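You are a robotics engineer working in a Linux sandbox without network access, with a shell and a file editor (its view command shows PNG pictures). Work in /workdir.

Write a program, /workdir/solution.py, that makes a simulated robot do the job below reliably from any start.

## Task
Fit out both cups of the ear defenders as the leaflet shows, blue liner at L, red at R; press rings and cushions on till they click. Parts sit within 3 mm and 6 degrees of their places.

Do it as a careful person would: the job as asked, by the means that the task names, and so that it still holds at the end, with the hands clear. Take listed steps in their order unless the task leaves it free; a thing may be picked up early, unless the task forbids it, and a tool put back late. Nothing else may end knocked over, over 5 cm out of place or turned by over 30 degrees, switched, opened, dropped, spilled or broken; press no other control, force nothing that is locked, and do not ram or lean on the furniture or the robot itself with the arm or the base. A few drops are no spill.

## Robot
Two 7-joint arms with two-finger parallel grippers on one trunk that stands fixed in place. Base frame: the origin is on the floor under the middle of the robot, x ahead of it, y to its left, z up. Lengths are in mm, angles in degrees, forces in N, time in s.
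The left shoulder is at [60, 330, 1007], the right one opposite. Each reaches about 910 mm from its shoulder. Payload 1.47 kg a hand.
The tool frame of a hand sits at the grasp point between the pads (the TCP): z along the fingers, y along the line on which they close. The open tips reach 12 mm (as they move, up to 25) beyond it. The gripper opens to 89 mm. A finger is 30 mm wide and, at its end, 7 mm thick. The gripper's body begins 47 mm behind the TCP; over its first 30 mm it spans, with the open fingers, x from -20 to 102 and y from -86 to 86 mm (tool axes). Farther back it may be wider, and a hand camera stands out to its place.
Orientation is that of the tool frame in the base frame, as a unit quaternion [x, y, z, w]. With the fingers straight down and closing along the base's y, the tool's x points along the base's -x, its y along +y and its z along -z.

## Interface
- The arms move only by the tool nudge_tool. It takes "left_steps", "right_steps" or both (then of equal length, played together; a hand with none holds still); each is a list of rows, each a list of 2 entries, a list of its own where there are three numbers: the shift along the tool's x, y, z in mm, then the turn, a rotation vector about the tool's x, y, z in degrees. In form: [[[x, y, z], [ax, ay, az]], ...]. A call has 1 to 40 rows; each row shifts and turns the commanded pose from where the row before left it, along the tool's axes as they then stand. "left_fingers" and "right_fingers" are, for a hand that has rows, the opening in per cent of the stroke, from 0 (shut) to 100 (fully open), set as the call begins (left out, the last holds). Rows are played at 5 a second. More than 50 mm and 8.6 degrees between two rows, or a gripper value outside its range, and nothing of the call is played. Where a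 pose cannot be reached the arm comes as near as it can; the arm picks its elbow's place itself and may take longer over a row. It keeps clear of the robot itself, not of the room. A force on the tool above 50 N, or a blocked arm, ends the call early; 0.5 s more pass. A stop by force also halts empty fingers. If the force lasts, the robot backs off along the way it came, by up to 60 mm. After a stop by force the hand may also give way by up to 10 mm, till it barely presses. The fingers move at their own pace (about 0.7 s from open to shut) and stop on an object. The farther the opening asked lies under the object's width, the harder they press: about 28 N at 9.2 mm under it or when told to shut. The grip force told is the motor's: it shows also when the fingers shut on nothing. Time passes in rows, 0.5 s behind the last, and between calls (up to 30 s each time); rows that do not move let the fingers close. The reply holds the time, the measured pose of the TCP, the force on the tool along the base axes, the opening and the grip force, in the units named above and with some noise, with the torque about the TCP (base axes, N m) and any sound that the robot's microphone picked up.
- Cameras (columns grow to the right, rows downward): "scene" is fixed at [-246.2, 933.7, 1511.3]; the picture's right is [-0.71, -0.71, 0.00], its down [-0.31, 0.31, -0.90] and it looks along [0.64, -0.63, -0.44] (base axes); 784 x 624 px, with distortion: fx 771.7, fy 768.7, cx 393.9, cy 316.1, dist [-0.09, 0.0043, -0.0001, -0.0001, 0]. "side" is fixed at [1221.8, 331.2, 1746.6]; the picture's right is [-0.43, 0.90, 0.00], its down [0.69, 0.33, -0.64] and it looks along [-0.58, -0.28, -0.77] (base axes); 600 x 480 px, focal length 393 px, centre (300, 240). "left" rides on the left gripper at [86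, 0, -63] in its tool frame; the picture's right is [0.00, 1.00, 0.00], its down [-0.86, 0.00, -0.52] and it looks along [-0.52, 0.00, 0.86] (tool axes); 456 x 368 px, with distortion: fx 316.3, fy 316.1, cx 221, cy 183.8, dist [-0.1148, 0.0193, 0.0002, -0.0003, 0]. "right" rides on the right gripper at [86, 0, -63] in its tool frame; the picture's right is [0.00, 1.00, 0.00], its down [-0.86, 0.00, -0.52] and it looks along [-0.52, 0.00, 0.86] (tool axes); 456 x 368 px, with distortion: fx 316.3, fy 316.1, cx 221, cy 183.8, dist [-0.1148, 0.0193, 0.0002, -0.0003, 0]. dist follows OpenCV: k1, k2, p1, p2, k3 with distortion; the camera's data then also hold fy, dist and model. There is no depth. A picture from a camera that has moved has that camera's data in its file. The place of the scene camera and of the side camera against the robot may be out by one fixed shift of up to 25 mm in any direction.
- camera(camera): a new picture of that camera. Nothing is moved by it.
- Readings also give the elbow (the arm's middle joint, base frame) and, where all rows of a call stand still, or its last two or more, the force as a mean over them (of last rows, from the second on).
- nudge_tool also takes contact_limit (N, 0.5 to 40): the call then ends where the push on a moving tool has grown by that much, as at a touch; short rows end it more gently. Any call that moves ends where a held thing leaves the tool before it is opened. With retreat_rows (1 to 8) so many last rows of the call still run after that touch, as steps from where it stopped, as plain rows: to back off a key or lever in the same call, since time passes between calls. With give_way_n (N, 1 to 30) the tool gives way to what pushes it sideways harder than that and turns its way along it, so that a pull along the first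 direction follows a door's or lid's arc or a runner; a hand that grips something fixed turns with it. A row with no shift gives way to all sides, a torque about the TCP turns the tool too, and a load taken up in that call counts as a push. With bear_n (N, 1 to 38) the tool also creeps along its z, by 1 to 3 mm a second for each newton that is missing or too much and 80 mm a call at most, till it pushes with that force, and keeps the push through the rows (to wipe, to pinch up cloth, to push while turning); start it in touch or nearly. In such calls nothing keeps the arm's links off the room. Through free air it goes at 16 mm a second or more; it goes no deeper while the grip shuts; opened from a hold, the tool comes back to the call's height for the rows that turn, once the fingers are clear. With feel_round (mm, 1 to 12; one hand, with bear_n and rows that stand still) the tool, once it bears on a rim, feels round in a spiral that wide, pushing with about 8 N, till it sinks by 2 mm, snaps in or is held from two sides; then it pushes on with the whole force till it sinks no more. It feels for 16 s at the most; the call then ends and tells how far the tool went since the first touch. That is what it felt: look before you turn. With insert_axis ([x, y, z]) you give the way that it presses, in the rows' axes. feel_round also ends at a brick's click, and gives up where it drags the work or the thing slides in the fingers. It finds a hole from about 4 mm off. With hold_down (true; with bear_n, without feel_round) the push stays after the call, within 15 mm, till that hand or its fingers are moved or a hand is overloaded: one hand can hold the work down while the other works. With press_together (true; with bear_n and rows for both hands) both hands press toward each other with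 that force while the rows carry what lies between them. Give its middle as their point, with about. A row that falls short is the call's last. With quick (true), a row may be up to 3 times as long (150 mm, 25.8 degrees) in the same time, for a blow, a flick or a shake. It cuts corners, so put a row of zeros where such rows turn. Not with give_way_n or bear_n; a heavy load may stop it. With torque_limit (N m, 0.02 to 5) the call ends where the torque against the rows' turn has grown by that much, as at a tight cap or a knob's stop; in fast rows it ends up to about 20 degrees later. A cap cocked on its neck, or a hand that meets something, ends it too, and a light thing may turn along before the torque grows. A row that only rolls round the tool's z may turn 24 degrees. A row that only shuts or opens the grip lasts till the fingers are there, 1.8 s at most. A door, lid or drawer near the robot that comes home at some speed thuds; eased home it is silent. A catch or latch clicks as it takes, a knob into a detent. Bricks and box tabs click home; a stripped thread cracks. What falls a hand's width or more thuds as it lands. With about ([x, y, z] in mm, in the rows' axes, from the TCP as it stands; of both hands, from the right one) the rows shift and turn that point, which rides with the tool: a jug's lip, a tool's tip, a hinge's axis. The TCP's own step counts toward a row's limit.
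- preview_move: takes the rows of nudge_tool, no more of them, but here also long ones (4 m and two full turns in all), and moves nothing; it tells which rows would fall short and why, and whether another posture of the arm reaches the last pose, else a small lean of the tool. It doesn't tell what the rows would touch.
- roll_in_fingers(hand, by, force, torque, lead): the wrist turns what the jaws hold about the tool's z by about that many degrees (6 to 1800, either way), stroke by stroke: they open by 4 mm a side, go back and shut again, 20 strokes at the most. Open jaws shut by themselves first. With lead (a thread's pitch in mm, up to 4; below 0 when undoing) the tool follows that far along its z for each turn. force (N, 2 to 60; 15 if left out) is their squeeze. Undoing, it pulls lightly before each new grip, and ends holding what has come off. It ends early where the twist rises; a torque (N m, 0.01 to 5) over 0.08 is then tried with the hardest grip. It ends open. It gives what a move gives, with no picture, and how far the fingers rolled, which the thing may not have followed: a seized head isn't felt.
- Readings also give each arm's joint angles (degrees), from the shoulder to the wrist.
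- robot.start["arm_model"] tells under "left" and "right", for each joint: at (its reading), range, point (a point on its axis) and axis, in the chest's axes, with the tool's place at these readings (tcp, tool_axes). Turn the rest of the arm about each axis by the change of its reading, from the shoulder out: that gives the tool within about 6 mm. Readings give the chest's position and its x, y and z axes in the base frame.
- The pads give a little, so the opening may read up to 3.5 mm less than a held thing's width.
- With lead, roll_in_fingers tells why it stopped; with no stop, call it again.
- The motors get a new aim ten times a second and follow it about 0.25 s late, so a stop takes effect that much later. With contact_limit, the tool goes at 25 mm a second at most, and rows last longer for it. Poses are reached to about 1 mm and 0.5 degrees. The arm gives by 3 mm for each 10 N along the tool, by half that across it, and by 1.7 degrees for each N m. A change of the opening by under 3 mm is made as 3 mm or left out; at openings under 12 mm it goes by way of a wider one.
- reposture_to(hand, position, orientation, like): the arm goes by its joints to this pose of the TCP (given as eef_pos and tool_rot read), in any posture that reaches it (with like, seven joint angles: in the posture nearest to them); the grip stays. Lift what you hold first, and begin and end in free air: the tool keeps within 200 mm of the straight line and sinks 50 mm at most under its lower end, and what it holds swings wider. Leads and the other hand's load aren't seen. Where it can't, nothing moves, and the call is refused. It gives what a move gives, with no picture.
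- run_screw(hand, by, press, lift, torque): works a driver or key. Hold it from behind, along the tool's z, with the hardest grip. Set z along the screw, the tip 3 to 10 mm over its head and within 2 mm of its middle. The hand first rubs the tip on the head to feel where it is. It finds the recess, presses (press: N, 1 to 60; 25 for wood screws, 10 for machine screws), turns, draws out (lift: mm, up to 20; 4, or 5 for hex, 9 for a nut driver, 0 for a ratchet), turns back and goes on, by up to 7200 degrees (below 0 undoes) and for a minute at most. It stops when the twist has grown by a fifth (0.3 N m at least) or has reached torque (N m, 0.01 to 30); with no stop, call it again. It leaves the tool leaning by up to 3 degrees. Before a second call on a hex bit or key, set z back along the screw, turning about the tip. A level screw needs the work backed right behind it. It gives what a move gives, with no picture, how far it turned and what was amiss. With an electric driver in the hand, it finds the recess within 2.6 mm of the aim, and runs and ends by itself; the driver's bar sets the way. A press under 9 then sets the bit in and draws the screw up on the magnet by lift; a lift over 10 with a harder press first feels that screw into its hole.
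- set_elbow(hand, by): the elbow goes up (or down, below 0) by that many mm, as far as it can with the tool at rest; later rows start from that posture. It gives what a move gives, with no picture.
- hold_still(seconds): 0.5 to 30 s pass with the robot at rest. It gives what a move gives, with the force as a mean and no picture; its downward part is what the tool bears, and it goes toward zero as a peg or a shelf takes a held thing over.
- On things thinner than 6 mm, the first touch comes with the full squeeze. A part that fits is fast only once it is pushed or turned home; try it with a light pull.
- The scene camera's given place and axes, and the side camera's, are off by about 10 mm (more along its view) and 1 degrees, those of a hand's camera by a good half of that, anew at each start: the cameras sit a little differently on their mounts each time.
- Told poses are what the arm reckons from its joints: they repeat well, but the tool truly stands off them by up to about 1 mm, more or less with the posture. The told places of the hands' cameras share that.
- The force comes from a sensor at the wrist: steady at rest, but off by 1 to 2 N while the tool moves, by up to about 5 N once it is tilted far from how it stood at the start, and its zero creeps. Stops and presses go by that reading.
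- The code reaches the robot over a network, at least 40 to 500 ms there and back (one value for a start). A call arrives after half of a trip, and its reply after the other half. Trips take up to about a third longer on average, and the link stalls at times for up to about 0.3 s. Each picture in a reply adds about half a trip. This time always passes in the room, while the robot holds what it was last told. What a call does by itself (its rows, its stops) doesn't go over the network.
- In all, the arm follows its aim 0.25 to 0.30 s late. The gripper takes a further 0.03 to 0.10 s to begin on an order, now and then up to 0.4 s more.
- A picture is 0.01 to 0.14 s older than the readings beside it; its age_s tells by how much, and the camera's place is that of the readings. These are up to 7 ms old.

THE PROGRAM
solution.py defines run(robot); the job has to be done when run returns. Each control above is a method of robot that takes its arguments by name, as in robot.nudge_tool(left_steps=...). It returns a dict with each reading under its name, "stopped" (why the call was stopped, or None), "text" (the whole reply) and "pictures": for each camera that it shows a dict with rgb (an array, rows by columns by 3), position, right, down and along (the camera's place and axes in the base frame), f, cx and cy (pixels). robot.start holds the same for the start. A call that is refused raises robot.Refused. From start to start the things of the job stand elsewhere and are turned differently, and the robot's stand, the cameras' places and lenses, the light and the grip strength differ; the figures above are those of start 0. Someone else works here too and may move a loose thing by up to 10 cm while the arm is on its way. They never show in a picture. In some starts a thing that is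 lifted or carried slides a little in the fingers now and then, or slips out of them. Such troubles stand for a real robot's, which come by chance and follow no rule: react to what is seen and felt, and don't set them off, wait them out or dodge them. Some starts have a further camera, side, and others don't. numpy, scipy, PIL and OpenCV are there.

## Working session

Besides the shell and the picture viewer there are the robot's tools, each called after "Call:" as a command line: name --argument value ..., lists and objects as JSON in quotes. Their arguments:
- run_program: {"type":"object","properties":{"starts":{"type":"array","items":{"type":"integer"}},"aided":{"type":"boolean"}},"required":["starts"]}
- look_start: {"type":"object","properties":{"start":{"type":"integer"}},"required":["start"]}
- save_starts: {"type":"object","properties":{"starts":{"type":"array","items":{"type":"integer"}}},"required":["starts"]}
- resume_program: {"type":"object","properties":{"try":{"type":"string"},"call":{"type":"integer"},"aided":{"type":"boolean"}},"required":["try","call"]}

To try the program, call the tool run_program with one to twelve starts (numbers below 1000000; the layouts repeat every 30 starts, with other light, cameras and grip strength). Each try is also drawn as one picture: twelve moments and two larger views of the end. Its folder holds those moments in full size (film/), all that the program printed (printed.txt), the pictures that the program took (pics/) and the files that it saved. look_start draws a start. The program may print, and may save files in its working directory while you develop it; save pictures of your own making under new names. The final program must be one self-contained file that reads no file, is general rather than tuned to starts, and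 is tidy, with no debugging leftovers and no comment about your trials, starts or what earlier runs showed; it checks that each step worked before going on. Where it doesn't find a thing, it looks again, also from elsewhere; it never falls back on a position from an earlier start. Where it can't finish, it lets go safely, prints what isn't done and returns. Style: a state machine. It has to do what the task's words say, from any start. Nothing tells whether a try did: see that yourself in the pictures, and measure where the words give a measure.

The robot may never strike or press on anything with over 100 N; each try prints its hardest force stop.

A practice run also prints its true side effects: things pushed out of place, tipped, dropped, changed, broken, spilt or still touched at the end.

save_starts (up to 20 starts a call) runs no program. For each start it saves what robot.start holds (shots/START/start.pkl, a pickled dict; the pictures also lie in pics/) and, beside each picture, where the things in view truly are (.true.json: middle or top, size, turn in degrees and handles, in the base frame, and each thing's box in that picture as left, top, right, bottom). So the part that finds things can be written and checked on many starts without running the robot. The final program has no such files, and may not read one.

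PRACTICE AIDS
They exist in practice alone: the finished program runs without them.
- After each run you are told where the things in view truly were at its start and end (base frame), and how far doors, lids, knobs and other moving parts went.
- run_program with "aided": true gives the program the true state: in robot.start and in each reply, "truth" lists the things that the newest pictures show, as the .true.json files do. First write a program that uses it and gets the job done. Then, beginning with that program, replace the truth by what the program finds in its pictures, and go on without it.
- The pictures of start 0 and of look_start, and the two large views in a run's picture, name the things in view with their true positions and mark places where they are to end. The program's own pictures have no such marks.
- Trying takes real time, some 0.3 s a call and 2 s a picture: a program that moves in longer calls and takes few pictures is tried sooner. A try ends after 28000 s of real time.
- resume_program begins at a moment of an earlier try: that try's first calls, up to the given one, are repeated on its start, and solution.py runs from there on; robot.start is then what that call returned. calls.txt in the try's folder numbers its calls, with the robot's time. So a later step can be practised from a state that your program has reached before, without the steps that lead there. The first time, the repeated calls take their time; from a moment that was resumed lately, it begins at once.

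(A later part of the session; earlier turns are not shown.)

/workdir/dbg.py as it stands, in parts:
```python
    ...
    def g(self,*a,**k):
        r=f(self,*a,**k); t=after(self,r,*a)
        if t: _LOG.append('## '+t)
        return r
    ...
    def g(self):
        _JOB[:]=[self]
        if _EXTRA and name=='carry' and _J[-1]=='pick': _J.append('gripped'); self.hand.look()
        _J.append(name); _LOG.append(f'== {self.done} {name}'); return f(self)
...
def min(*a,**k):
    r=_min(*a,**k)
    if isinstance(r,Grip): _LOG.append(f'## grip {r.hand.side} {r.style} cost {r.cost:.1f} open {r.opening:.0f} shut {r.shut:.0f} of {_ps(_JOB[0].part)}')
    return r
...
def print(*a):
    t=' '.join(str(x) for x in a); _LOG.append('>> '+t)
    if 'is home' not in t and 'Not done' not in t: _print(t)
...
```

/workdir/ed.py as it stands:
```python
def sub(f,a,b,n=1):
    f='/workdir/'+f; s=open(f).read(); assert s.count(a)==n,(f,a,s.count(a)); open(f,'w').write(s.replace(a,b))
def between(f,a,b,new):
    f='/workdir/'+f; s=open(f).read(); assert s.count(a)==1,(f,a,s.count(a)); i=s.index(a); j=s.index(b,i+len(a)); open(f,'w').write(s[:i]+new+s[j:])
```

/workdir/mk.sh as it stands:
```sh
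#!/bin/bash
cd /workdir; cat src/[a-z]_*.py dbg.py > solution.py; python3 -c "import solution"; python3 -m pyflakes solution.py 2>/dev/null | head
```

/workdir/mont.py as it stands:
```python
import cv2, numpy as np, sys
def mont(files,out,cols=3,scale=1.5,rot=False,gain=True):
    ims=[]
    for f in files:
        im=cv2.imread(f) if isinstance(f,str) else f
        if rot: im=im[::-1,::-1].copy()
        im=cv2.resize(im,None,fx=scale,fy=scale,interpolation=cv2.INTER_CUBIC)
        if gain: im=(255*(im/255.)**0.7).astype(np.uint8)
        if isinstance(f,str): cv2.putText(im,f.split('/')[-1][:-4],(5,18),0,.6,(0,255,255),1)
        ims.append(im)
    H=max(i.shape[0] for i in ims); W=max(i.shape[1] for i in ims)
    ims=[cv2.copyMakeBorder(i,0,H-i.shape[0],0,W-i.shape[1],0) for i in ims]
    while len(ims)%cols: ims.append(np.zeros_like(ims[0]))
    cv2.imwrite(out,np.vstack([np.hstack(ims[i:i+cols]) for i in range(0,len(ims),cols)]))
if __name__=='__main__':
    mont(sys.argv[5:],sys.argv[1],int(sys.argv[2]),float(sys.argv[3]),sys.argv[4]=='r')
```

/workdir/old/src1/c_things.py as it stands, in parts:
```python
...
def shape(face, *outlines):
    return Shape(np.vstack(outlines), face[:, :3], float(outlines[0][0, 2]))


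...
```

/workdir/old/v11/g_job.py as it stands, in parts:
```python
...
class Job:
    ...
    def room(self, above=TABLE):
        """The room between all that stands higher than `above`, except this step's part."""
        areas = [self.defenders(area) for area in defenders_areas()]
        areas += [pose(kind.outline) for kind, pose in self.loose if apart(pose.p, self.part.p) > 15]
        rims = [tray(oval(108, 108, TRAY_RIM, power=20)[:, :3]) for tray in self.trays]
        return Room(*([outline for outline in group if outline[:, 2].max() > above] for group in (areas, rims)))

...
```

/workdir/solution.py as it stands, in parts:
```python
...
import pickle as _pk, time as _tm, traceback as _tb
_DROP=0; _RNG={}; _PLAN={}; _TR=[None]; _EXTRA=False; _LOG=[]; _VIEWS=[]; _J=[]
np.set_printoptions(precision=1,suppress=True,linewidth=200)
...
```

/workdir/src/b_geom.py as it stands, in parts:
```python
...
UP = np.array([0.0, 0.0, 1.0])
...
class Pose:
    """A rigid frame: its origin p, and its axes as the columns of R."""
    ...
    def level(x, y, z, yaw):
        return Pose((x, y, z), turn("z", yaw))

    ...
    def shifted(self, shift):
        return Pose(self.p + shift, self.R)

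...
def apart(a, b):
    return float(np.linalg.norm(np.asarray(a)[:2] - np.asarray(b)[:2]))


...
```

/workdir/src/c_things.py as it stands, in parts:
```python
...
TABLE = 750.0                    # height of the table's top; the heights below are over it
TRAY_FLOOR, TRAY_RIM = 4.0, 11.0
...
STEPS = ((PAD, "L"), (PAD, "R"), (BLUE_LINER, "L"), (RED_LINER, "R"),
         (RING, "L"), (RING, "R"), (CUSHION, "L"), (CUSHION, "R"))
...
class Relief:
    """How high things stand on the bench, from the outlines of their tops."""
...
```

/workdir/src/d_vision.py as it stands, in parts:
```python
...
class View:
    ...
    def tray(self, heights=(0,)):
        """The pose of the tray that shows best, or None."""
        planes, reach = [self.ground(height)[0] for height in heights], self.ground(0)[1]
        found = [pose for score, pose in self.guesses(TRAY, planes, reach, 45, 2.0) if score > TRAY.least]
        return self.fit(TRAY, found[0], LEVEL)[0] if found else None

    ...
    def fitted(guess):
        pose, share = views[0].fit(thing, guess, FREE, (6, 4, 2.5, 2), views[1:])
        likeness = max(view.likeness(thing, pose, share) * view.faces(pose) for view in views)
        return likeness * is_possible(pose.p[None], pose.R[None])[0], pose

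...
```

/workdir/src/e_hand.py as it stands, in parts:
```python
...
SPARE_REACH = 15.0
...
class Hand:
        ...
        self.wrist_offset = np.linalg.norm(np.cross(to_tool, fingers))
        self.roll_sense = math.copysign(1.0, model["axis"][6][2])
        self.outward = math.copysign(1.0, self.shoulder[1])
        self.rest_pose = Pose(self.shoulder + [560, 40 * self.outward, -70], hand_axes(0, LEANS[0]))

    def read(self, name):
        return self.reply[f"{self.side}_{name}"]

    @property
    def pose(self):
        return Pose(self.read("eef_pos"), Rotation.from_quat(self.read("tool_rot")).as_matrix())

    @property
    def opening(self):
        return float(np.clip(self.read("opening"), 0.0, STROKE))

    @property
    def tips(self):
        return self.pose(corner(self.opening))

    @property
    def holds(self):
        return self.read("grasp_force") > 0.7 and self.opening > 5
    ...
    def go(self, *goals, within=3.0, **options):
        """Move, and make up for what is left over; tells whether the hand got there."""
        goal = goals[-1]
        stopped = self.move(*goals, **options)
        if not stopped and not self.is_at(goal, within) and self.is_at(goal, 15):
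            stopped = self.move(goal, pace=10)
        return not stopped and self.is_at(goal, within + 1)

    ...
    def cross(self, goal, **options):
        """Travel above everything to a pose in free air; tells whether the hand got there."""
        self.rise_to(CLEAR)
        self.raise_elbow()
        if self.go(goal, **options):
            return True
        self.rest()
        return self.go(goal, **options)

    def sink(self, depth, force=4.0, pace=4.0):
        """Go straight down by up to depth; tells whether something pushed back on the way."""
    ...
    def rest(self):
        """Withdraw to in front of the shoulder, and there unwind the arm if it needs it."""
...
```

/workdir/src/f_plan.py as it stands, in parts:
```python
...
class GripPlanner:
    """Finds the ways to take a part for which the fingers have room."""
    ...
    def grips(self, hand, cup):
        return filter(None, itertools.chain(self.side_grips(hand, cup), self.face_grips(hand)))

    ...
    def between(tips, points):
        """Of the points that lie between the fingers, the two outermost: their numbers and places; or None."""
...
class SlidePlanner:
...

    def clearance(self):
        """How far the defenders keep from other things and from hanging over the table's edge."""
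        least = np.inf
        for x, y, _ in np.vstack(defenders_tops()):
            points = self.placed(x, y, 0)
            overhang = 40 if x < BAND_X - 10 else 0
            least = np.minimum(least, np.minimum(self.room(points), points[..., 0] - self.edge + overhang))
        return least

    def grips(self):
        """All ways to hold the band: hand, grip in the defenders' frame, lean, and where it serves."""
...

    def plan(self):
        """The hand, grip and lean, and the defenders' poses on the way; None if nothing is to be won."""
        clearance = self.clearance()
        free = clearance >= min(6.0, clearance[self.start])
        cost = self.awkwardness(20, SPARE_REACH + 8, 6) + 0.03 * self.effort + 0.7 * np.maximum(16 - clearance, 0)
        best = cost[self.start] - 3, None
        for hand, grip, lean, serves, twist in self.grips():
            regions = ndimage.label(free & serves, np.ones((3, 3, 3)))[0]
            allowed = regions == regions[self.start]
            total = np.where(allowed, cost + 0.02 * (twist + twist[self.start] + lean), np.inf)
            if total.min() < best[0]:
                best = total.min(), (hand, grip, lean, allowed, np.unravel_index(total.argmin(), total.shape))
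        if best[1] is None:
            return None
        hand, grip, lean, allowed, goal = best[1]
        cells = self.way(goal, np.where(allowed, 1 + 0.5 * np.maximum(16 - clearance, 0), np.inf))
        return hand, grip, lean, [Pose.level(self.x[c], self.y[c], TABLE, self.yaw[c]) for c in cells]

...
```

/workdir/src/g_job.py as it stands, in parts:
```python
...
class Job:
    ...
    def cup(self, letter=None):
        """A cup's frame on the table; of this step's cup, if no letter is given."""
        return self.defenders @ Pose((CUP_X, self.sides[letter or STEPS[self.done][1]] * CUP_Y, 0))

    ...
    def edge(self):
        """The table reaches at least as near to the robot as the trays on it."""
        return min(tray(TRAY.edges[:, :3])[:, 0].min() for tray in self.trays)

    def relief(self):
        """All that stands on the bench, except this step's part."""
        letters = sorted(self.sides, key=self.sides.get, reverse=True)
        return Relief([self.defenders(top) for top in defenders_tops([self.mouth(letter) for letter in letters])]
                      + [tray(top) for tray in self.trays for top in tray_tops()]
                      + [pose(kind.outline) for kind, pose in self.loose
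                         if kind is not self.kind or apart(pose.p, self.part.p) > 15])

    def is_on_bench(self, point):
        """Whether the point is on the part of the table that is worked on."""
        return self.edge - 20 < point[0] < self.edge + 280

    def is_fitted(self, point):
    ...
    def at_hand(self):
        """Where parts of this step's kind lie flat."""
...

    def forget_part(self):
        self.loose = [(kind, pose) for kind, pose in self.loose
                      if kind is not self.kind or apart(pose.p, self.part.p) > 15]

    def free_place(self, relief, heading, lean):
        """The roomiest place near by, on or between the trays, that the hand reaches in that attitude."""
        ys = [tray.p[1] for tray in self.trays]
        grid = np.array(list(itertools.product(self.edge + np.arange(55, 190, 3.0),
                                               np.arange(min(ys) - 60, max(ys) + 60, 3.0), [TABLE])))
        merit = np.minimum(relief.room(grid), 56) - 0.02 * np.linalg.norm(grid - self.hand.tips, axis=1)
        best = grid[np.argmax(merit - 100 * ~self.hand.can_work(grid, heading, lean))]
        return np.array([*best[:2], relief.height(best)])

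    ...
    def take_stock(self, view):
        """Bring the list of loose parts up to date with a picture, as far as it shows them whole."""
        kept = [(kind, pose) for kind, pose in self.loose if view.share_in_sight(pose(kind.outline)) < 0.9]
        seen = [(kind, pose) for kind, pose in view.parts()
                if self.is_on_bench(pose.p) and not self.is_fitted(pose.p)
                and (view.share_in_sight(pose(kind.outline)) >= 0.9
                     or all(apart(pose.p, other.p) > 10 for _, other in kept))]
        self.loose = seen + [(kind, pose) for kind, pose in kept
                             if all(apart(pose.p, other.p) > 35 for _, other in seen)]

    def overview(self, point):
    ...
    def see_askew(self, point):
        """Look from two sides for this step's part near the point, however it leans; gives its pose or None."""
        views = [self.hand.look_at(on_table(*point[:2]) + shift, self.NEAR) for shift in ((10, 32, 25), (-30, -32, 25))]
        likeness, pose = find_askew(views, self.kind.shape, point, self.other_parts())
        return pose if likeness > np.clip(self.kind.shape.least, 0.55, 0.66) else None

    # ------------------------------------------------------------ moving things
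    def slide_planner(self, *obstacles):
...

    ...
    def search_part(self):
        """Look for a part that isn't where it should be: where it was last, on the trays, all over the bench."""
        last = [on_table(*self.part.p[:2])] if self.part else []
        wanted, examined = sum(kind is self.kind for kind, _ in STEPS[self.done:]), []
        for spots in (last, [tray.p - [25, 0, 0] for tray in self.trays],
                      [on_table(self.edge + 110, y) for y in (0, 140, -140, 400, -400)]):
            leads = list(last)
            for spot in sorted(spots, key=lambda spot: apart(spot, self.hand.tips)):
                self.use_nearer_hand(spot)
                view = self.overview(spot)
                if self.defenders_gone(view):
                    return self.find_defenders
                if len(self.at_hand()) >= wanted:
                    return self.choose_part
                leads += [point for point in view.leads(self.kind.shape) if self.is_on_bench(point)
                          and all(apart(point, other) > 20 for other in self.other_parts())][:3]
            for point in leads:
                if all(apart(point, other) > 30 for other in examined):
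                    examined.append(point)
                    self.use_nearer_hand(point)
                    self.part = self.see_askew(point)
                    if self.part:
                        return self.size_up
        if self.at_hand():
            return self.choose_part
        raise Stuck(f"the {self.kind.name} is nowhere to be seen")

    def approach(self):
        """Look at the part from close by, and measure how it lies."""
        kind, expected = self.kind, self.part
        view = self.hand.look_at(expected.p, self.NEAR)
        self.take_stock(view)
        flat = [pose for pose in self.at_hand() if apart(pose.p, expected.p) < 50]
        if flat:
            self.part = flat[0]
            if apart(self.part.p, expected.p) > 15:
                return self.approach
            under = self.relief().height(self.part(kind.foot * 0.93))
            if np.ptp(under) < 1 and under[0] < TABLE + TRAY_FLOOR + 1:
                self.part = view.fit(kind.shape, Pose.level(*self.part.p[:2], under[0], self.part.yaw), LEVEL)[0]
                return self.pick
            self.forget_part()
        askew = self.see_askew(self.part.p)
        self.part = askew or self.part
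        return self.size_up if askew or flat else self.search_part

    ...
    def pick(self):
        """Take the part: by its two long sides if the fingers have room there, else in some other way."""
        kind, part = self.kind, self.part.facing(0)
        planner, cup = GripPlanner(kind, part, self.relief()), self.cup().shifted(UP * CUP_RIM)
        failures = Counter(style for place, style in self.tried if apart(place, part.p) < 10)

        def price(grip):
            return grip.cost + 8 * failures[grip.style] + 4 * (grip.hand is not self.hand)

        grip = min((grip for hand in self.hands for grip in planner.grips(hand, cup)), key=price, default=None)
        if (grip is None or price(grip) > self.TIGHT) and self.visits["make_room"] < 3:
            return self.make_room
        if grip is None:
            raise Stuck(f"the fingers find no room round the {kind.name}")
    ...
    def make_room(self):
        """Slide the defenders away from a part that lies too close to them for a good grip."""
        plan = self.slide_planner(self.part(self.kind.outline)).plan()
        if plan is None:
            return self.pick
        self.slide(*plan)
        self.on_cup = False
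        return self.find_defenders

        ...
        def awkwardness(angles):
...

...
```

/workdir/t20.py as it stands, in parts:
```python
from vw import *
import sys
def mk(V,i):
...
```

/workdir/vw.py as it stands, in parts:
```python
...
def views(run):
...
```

```bash
cd /workdir && ls shots/11/pics; python3 - <<'E'
import cv2,glob
from mont import mont
ims=[]
for s in (11,3,0,14,12,29):
    im=cv2.imread(glob.glob(f'shots/{s}/pics/*scene.png')[0]); cv2.putText(im,str(s),(5,30),0,1,(0,255,255),2); ims.append(im)
mont(ims,'view/a.png',3,.75)
E
grep -h -m1 "^## stock.*trays \[.*\] \[" runs/0{19,20,22,23,24}_*/log.txt | sed 's/.*trays//' | tr '\n' ';'
```

```text
000_left.json
000_left.png
000_left.true.json
000_right.json
000_right.png
000_right.true.json
000_scene.json
000_scene.png
000_scene.true.json
000_side.json
000_side.png
000_side.true.json
 [ 649 -174] [666 404]; [ 642 -221] [623 328]; [ 702 -351] [702 221]; [ 695 -234] [729 353]; [ 648 -261] [662 305]; [ 698 -182] [731 322]; [ 700 -343] [707 216]; [ 651 -281] [685 221]; [ 650 -192] [645 320]; [ 651 -182] [681 355]; [ 609 -273] [614 261]; [ 701 -230] [711 301]; [ 592 -198] [629 329]; [ 607 -287] [611 205]; [ 588 -321] [604 239]; [ 644 -306] [648 261]; [ 608 -276] [614 261]; [ 646 -233] [655 313]; [ 606 -346] [599 177]; [ 698 -368] [713 198]; [ 650 -249] [684 271]; [ 699 -236] [713 288]; [ 587 -371] [607 204]; [ 643 -303] [648 261]; [ 646 -233] [655 313]; [ 650 -249] [684 271]; [ 636 -272] [655 253]; [ 592 -255] [612 300]; [ 589 -247] [618 266]; [ 683 -198] [725 349]; [ 647 -241] [683 284]; [ 601 -197] [627 296]; [ 641 -221] [633 329]; [ 702 -351] [702 221]; [ 694 -234] [729 352];
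```

View /workdir/view/a.png

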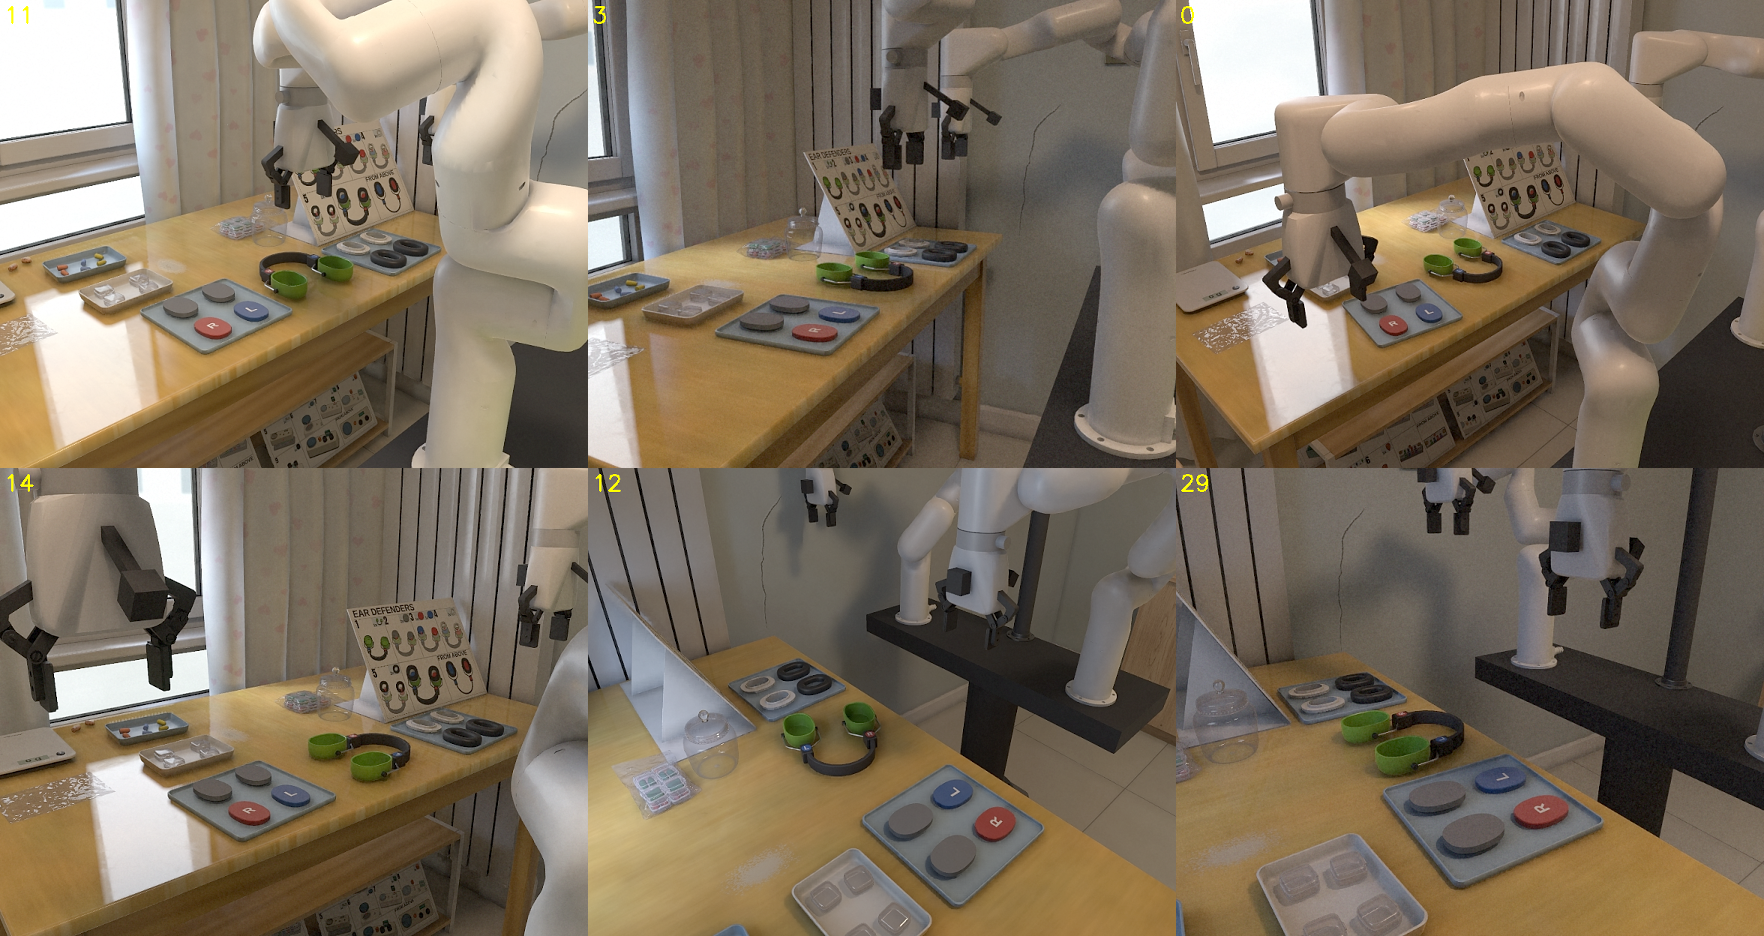

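```bash
cd /workdir && grep -h "STOP" runs/0{19,20,22,23,24}_*/log.txt | sed 's/.*STOP //' | sed 's/[0-9.]\+/N/g' | cut -c1-70 | sort | uniq -c | sort -rn | head; grep -c "CROSS FAILED" runs/0{19,20,22,23,24}_*/log.txt | grep -v ":0"; grep -v "^  [0-9]* [lr] n" runs/024_start105/log.txt | sed -n '/== 0 choose_part/,$p' | cut -c1-200 | head -90
```

```text
    118 in row N (right hand): the force on the tool changed by as much as  
     94 in row N (left hand): the force on the tool changed by as much as  
     88 in row N (right hand): the held thing left the tool; the commanded  
     40 in row N (left hand): the force on the tool changed by as much as w 
     14 in row N (left hand): the held thing left the tool; the commanded p 
      9 in row N (right hand): the force on the tool passed its limit at N 
      4 in row N (right hand): the force on the tool changed by as much as 
      2 in row N (right hand): the arm was blocked; the commanded pose is  {'h
      1 in row N (left hand): the held thing left the tool; the commanded  
runs/024_start101/log.txt:4
== 0 choose_part
  picture 15
## near m0.44 [664.9  15.4 750. ] y6.2 t0.0 d [-0.3 -0.1  0. ] [ 0.   0.  -0.2]
== 0 approach
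  picture 16
## stock dam[785 310] cla[ 744 -182] cus[ 637 -191] cus[ 645 -286] cla[ 751 -278] dam[776 403] blu[680 302] red[672 395] trays [ 694 -234] [729 352]
== 0 pick
## grip left ('sides', 0, -8, 0) cost 0.0 open 67 shut 44 of [784.8 309.9 754. ] y1.1 t0.0
  picture 17
## near m-1.00 None
== 0 search_part
  picture 18
## stock blu[680 302] red[673 396] dam[777 404] dam[762 332] cla[ 744 -182] cus[ 637 -191] cus[ 645 -286] cla[ 751 -278] trays [729 353] [ 694 -234]
== 0 choose_part
== 0 approach
  picture 19
## stock dam[777 403] dam[763 331] blu[679 301] red[673 396] cla[ 744 -182] cus[ 637 -191] cus[ 645 -286] cla[ 751 -278] trays [729 353] [ 694 -234]
== 0 pick
## grip left ('sides', 0, -8, 0) cost 0.6 open 65 shut 44 of [763.2 330.9 754. ] y0.1 t0.0
  picture 20
## near m0.81 [763.  330.8 754. ] y0.6 t0.0 d [-0.1 -0.2  0. ] [0.  0.  0.5]
== 0 carry
## DROP at [ 84.  270.7  53.7]
## GO FAILED [-80.5 212.2 -29.3] [ 1.9  0.  -4.4]
  picture 21
## conf None 0.32 0.29 -
== 0 recover
== 0 search_part
  picture 22
## stock red[673 396] dam[777 404] dam[730 289] cla[ 744 -182] cus[ 637 -191] cus[ 645 -286] cla[ 751 -278] trays [729 352] [ 694 -234]
== 0 choose_part
== 0 approach
  picture 23
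## stock dam[730 288] red[673 396] dam[777 404] cla[ 744 -182] cus[ 637 -191] cus[ 645 -286] cla[ 751 -278] trays [729 352] [ 694 -234]
== 0 pick
## grip left ('sides', 0, -8, 0) cost 5.1 open 64 shut 44 of [731.5 288.  754. ] y10.5 t0.0
  picture 24
## near m-1.00 None
== 0 search_part
  picture 25
## stock dam[777 404] red[673 396] dam[730 289] cla[ 744 -182] cus[ 637 -191] cus[ 645 -286] cla[ 751 -278] trays [729 352] [ 694 -234]
== 0 choose_part
== 0 approach
  picture 26
## stock dam[777 404] red[673 396] cla[ 744 -182] cus[ 637 -191] cus[ 645 -286] cla[ 751 -278] trays [729 352] [ 694 -234]
  picture 27
  picture 28
## askew 0.93 [730.4 288.8 769.6] y7 t14 TRUE  pad[731.0, 290.0, 769.0] y6 t15
== 0 size_up
== 0 pick
## grip left ('sides', 0, -8, 0) cost 1.6 open 67 shut 44 of [728.8 289.8 761.8] y7.0 t13.7
== 0 put_down
## free place [720.2 303.2 754. ]
== 0 find_defenders
  picture 29
## stock cla[ 742 -181] cus[ 635 -192] dam[777 404] red[673 396] cus[ 645 -286] cla[ 751 -278] dam[720 303] trays [729 352] [ 694 -234]
## defenders [664.6  15.6 750. ] y6.2 t0.0 {'L': 1, 'R': -1}
== 0 arrange
== 0 choose_part
  picture 30
## near m0.44 [664.9  15.5 750. ] y6.2 t0.0 d [ 0.3 -0.2  0. ] [0.  0.  0.1]
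== 0 approach
  picture 31
## stock cla[ 742 -181] cus[ 635 -192] dam[777 404] red[673 396] cus[ 645 -286] cla[ 751 -278] trays [729 352] [ 694 -234]
  picture 32
  picture 33
## askew 0.90 [722.8 304.2 771.4] y-1 t16 TRUE iner[681.0, 302.0, 759.0] y2 t0  pad[723.0, 305.0, 771.0] y1 t17
== 0 size_up
== 0 pick
## grip left ('sides', 0, -8, 0) cost 0.8 open 67 shut 44 of [720.6 303.7 763.8] y-0.5 t16.4
== 0 put_down
## free place [714.2 303.2 754. ]
== 0 find_defenders
  picture 34
## stock cla[ 742 -181] cus[ 635 -191] dam[777 404] red[673 396] cus[ 645 -286] cla[ 751 -278] dam[714 303] trays [729 352] [ 694 -234]
## defenders [664.4  15.8 750. ] y6.2 t0.0 {'L': 1, 'R': -1}
== 0 arrange
== 0 choose_part
  picture 35
## near m0.42 [664.9  15.2 750. ] y6.2 t0.0 d [ 0.5 -0.6  0. ] [0.  0.  0.1]
== 0 approach
  picture 36
## stock dam[715 303] cla[ 742 -181] cus[ 635 -191] dam[777 404] red[673 396] cus[ 645 -286] cla[ 751 -278] trays [729 352] [ 694 -234]
== 0 pick
## grip left ('sides', 0, -8, 0) cost 0.0 open 67 shut 44 of [715.7 301.7 754. ] y5.4 t0.0
  picture 37
## near m-1.00 None
== 0 search_part
  picture 38
## stock dam[777 403] red[673 396] dam[713 304] cla[ 742 -181] cus[ 635 -191] cus[ 645 -286] cla[ 751 -278] trays [729 353] [ 694 -234]
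```

```bash
cd /workdir && grep -v "^  [0-9]* [lr] n" runs/024_start104/log.txt | sed -n '/== 3 carry/,$p' | cut -c1-200 | head -90
```

```text
== 3 carry
## DROP at [-66.2 -30.8  53.7]
## GO FAILED [43.7 35.5 17. ] [ 0.  -0.   0.3]
  picture 59
## conf None 0.00 0.00 -
== 3 recover
== 3 search_part
  picture 60
## stock red[615 -31] cus[ 645 -308] cla[ 751 -299] cla[ 758 -396] cus[ 652 -402] trays [701 222] [ 702 -351]
## near m0.72 [671.4 -13.7 750. ] y-5.2 t0.0 d [-0.2  0.3  0. ] [ 0.   0.  -0.4]
== 3 choose_part
  picture 61
## near m0.62 [671.7 -13.7 750. ] y-5.3 t0.0 d [0.1 0.3 0. ] [ 0.   0.  -0.5]
== 3 approach
  picture 62
## stock red[615 -31] cus[ 645 -308] cla[ 751 -299] cla[ 758 -396] cus[ 652 -402] trays [701 222] [ 702 -351]
  picture 63
  picture 64
## askew 0.99 [615.1 -31.3 752.9] y-19 t3 TRUE iner[615.0, -31.0, 755.0] y-18 t0
== 3 size_up
== 3 pick
## grip left ('sides', 90, 16, 3) cost 47.3 open 77 shut 54 of [614.9 -31.4 747.9] y-18.8 t2.9
== 3 make_room
## plan right lean 12 to [661.7 -13.7 750. ] y-5.3 t0.0
  picture 65
## near m0.56 [671.5 -13.8 750. ] y-5.2 t0.0 d [-0.1 -0.1  0. ] [0.  0.  0.1]
== 3 find_defenders
  picture 66
## stock red[616 -31] cus[ 645 -308] cla[ 751 -299] cla[ 758 -396] cus[ 652 -402] trays [701 222] [ 702 -351]
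## defenders [663.2 -14.8 750. ] y-5.1 t0.0 {'L': 1, 'R': -1}
== 3 arrange
== 3 choose_part
  picture 67
## near m0.54 [662.8 -14.8 750. ] y-5.2 t0.0 d [-0.4  0.1  0. ] [ 0.   0.  -0.1]
== 3 approach
  picture 68
## stock red[615 -31] cus[ 645 -308] cla[ 751 -299] cla[ 758 -396] cus[ 652 -402] trays [701 222] [ 702 -351]
== 3 pick
## grip right ('sides', 90, 16, 0) cost 25.3 open 80 shut 55 of [615.1 -31.3 750. ] y-17.5 t0.0
  picture 69
## near m0.25 [615.3 -30.3 750. ] y-20.0 t0.0 d [-0.1  1.1  0. ] [ 0.   0.  -2.5]
== 3 approach
  ELBOW right 560 j[  5  36  25  98  -1  34 -45] e-289 None
  picture 70
## stock red[615 -38] cus[ 645 -308] cla[ 751 -299] cla[ 758 -396] cus[ 652 -402] trays [701 222] [ 702 -351]
  picture 71
  picture 72
## askew 0.90 [615.3 -38.  752.9] y-25 t2 TRUE iner[615.0, -38.0, 755.0] y-25 t0
== 3 size_up
== 3 pick
== 3 make_room
## plan None
== 3 pick
== 3 make_room
## plan None
== 3 pick
>> Stopped: the fingers find no room round the red liner.
>> Not done: red liner at R, clamp ring at L, clamp ring at R, cushion at L, cushion at R
cpu 80
```

```bash
cd /workdir && grep -n "" runs/024_start104/log.txt | sed -n '/picture 68/,/picture 70/p' | cut -c1-190; python3 t20.py 024_start104 "[62,68,69,70]" 4 1
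```

```text
414:  picture 68
415:## stock red[615 -31] cus[ 645 -308] cla[ 751 -299] cla[ 758 -396] cus[ 652 -402] trays [701 222] [ 702 -351]
416:== 3 pick
417:## grip right ('sides', 90, 16, 0) cost 25.3 open 80 shut 55 of [615.1 -31.3 750. ] y-17.5 t0.0
418:  543 r n13 o80  [620.9 -18.6 821.3] y72 l20 op79.9 g0.0 F[ 0  0 -1] j[ -2  39  34  97  -9  36 -43] e-310  
419:  546 r n12  co4 [620.6 -18.7 774.4] y72 l20 op79.9 g0.2 F[ 0  0 -1] j[ -1  43  32  98 -11  31 -43] e-306  
420:  picture 69
421:## near m0.25 [615.3 -30.3 750. ] y-20.0 t0.0 d [-0.1  1.1  0. ] [ 0.   0.  -2.5]
422:  549 r n3   [621.3 -18.2 771.2] y70 l20 op79.9 g0.1 F[ 0  0 -1] j[  0  43  31  98 -11  30 -40] e-303  
423:  551 r n7  co3 [620.9 -17.6 759.1] y70 l20 op79.9 g0.1 F[ 0  0 -1] j[  1  44  29  98 -12  28 -39] e-299  
424:  553 r n3 o55  [621.6 -15.5 753.2] y70 l20 op55.2 g0.0 F[0 1 0] j[  1  44  29  98 -12  28 -39] e-299  
425:  554 r n1   [621.5 -15.5 753.1] y70 l20 op55.2 g0.4 F[ 0  0 -1] j[  1  44  29  98 -12  28 -39] e-299  
426:  556 r n3 o80  [620.8 -17.5 759. ] y70 l20 op79.9 g0.0 F[ 0  0 -1] j[  1  44  29  98 -12  28 -39] e-299  
427:== 3 approach
428:  558 r n6   [620.5 -18.  820.4] y70 l20 op79.9 g0.1 F[ 0  0 -1] j[ -1  38  32  98  -9  35 -40] e-305  
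429:  ELBOW right 560 j[  5  36  25  98  -1  34 -45] e-289 None
430:  563 r n12 o89  [590.6 -35.6 833.5] y0 l20 op88.8 g0.1 F[0 0 0] j[ 40  26 -10 110 -12  28  41] e-226  
431:  picture 70
```

View /workdir/view/a.png

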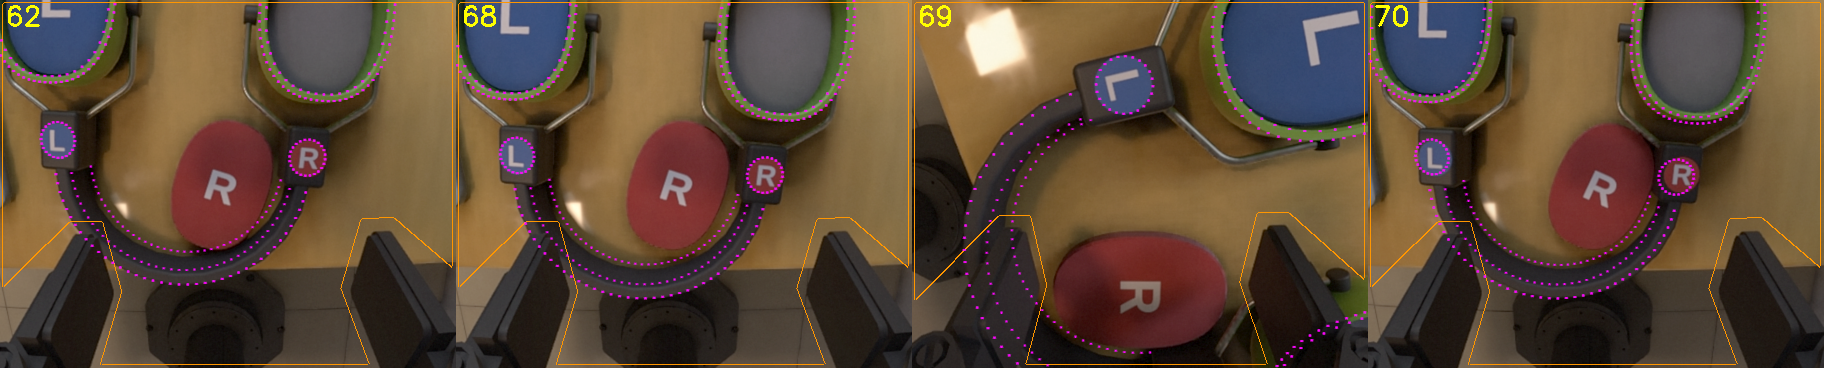

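```bash
cd /workdir && python3 - <<'E'
from ed import *
# A
sub('src/e_hand.py','''        if self.go(goal, **options):
            return True
        self.rest()
        return self.go(goal, **options)
''','''        if self.go(goal, **options):
            return True
        struck = "force" in str(self.reply["stopped"])
        self.rest()
        return not struck and self.go(goal, **options)
''')
sub('src/e_hand.py','''        """Travel above everything to a pose in free air; tells whether the hand got there."""''',
'''        """Travel above everything to a pose in free air; tells whether the hand got there.

        An arm that falls short has a second go from its rest; one that meets something stays there.
        """''')
sub('src/g_job.py','''    def relief(self):''','''    @property
    def span(self):
        """The y of the trays' middles, right and left; walls may stand a little way beyond the trays."""
        ys = [tray.p[1] for tray in self.trays]
        return min(ys), max(ys)

    def relief(self):''')
sub('src/g_job.py','''        return self.edge - 20 < point[0] < self.edge + 280
''','''        return (self.edge - 20 < point[0] < self.edge + 280
                and (len(self.trays) < 2 or self.span[0] - 170 < point[1] < self.span[1] + 170))
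''')
sub('src/g_job.py','''        ys = [tray.p[1] for tray in self.trays]
        grid = np.array(list(itertools.product(self.edge + np.arange(55, 190, 3.0),
                                               np.arange(min(ys) - 60, max(ys) + 60, 3.0), [TABLE])))''',
'''        grid = np.array(list(itertools.product(self.edge + np.arange(55, 190, 3.0),
                                               np.arange(self.span[0] - 60, self.span[1] + 60, 3.0), [TABLE])))''')
sub('src/g_job.py','''        wanted, examined = sum(kind is self.kind for kind, _ in STEPS[self.done:]), []
''','''        examined = []
''')
sub('src/g_job.py','''for y in (0, 140, -140, 400, -400)]):''','''for y in np.linspace(self.span[0] - 50, self.span[1] + 50, 5)]):''')
sub('src/g_job.py','''len(self.at_hand()) >= wanted:''','''len(self.at_hand()) >= self.wanted(self.kind):''')
# C
between('src/g_job.py','''    def forget_part(self):''','''    def free_place''','''    def wanted(self, kind):
        """How many parts of that kind are still to be fitted."""
        return sum(kind is other for other, _ in STEPS[self.done:])

    def bystanders(self):
        """The loose parts other than this step's."""
        return [(kind, pose) for kind, pose in self.loose
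                if not (self.part and kind is self.kind and apart(pose.p, self.part.p) < 15)]

    def failures(self):
        """The grips that have led nowhere where the part lies, counted by their style."""
        return Counter(style for place, style in self.tried if apart(place, self.part.p) < 10)

''')
sub('src/g_job.py','''                      + [pose(kind.outline) for kind, pose in self.loose
                         if kind is not self.kind or apart(pose.p, self.part.p) > 15])''','''                      + [pose(kind.outline) for kind, pose in self.bystanders()])''')
sub('src/g_job.py','self.forget_part()','self.loose = self.bystanders()',2)
sub('src/g_job.py','''        self.loose = seen + [(kind, pose) for kind, pose in kept
                             if all(apart(pose.p, other.p) > 35 for _, other in seen)]
''','''        before = self.bystanders()
        self.loose = seen + [(kind, pose) for kind, pose in kept
                             if all(apart(pose.p, other.p) > 35 for _, other in seen)]
        # A part that shows neither in its place nor in another may lie under something.
        for kind, pose in before:
            known = [other for its_kind, other in self.loose if its_kind is kind]
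            if len(known) < self.wanted(kind) and all(apart(pose.p, other.p) > 35 for other in known):
                self.loose.append((kind, pose))
''')
sub('src/g_job.py','''under[0] < TABLE + TRAY_FLOOR + 1:''','''under[0] < TABLE + TRAY_FLOOR + 1 and not self.failures():''')
sub('src/g_job.py','''        failures = Counter(style for place, style in self.tried if apart(place, part.p) < 10)
''','''        failures = self.failures()
''')
sub('src/g_job.py','''        return pose if likeness > np.clip(self.kind.shape.least, 0.55, 0.66) else None
''','''        if likeness < np.clip(self.kind.shape.least, 0.55, 0.66):
            return None
        return pose.shifted(UP * max(0.0, TABLE - pose(self.kind.foot)[:, 2].min()))
''')
# D
sub('src/g_job.py','''        plan = self.slide_planner(self.part(self.kind.outline)).plan()
''','''        outline = self.kind.outline
        plan = self.slide_planner(self.part(outline)).plan(leave_free=self.part(outline * [1, 1.4, 1]))
''')
sub('src/f_plan.py','''    def clearance(self):
        """How far the defenders keep from other things and from hanging over the table's edge."""''','''    def clearance(self, room):
        """How far the defenders keep from things, as room tells them, and from hanging over the table's edge."""''')
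sub('src/f_plan.py','np.minimum(self.room(points), points','np.minimum(room(points), points')
between('src/f_plan.py','''    def plan(self):''','''        best = cost[self.start] - 3''','''    def plan(self, leave_free=None):
        """The hand, grip and lean, and the defenders' poses on the way; None if nothing is to be won.

        The aim is a handy pose or, if the outline of an area is given, any workable one that leaves it free.
        """
        clearance = self.clearance(self.room)
        free = clearance >= min(6.0, clearance[self.start])
        cost = 0.03 * self.effort + 0.7 * np.maximum(16 - clearance, 0)
        if leave_free is None:
            cost += self.awkwardness(20, SPARE_REACH + 8, 6)
        else:
            cost += 3 * self.awkwardness(30, SPARE_REACH + 6, 20)
            cost += 2 * np.maximum(12 - self.clearance(Relief([leave_free]).room), 0)
''')
E
cat > t38.py <<'E'
from t20 import *
V=views('024_start104')
for i,(x,y,yaw) in ((65,(615.1,-31.3,-18)),(72,(615.3,-38,-25))):
    job=mk(V,i); job.part=Pose.level(x,y,750,yaw); o=job.kind.outline
    pl=job.slide_planner(job.part(o)); t=time.time(); r=pl.plan(job.part(o*[1,1.4,1]))
    print(job.defenders.p,job.defenders.yaw,pl.clearance(pl.room)[pl.start],[(g[0].side,round(g[1].yaw),g[2]) for g in pl.grips()])
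    if r:
        print(' ',[(p.p[:2],round(p.yaw)) for p in r[3]],round(time.time()-t,1)); job.defenders=r[3][-1]
        gp=GripPlanner(job.kind,job.part,job.relief()); print(' ',sorted((round(g.cost,1),g.style) for h in job.hands for g in gp.grips(h,job.cup().shifted(UP*36)))[:2])
E
python3 t38.py
```

```text
[671.7 -13.7 750. ] -5.298190052341113 0.0 [('left', 27, 12), ('left', 27, 30), ('left', 48, 12), ('right', 27, 12), ('right', 27, 30), ('right', 48, 12), ('right', 48, 30)]
  [(array([661.7, -23.7]), 1), (array([661.7, -33.7]), 1)] 1.6
  [(0.0, ('sides', 0, -8, 0)), (0.6, ('sides', 0, -8, 0))]
[662.8 -14.8 750. ] -5.209431425840699 0.0 [('left', 27, 12), ('left', 27, 30), ('left', 48, 12), ('left', 69, 12), ('right', 27, 12), ('right', 27, 30), ('right', 48, 12), ('right', 48, 30), ('right', 69, 12), ('right', 69, 30)]
  [(array([662.8, -24.8]), 1), (array([662.8, -34.8]), 7)] 1.5
  [(0.0, ('sides', 0, -8, 0)), (0.6, ('sides', 0, -8, 0))]
```

```bash
cd /workdir && ./mk.sh && sed -i 's/^_DROP=0;/_DROP=0.6;/' solution.py && grep -c "_DROP=0.6" solution.py && cat sum.sh s2.sh
```

```text
1
#!/bin/bash
# sum.sh NNN : only what was unusual in each try of that run
for d in runs/$1_start*; do r=$(basename $d); echo "=== $r el $(grep -c ELBOW $d/log.txt) maxe $(grep -oE ' e-?[0-9]+' $d/log.txt | tr -d ' e-' | sort -n | tail -1) $(grep -E '^cpu' $d/log.txt)"
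awk '/^== /{st=$3} (st=="press"||st=="check") && /held thing left/{next} {print}' $d/log.txt > /tmp/l_$r.txt; mkdir -p /tmp/runs/$r; mv /tmp/l_$r.txt /tmp/runs/$r/log.txt
(cd /tmp; /workdir/s2.sh $r) | sed -E 's/^0 prepare( 0 survey( p[0-9]+){6}){2} 0 survey 0 fd( p[0-9]+)+( 0 fd( p[0-9]+)+)? //' | grep -v -E '^(p[0-9]+ )?[0-9] approach p[0-9]+ [0-9] pick p[0-9]+ [0-9] carry p[0-9]+ [0-9] set_in p[0-9]+ [0-9] check p[0-9]+ [0-9] press [0-9] check p[0-9]+ \| >> The|^8 finish' | sed -E 's/; the commanded.*//; s/the held thing left the tool/LEFT/' | cut -c1-250
grep -E "passed its limit|blocked|leant" $d/log.txt | cut -c1-60 | head -3
done
#!/bin/bash
# terse summary: s2.sh run_start from to
grep -E '^(==|## (conf N|near.*None|ask|GO|CROSS|free|grip|DROP|push)|>>)|STOP [0-9a-z ]*\((left|right) hand\): the (held|arm)|thud|REPOST|Error|File|picture' runs/$1/log.txt | sed -E "s/in row ([0-9]+) \((left|right) hand\)/\1/; s/\[ +/[/g; s/ +\]/]/g; s/ +/ /g; s/ d \[.*//; s/^ picture /== p/; s/^.*STOP/STOP/; s/([0-9]{2,})\.[0-9]?/\1/g; s/ cost / c/; s/ open / o/; s/ shut / s/; s/## //; s/find_defenders/fd/; s/== [0-9] (size_up|arrange|choose_part|recover)//; s/ is home.*/ HOME/; s/^GO FAILED.*//; s/^conf None.*//; s/^grip [a-z]* .'sides', 0, -8, 0. c0.*//" | cut -c1-170 | awk '/^$/{next} /^==/{sub(/^== /,""); printf "%s%s", (p?" ":""), $0; p=1; next} {if(p)printf " | "; p=0; print}' | sed -n "${2:-1},${3:-\$}p"
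```

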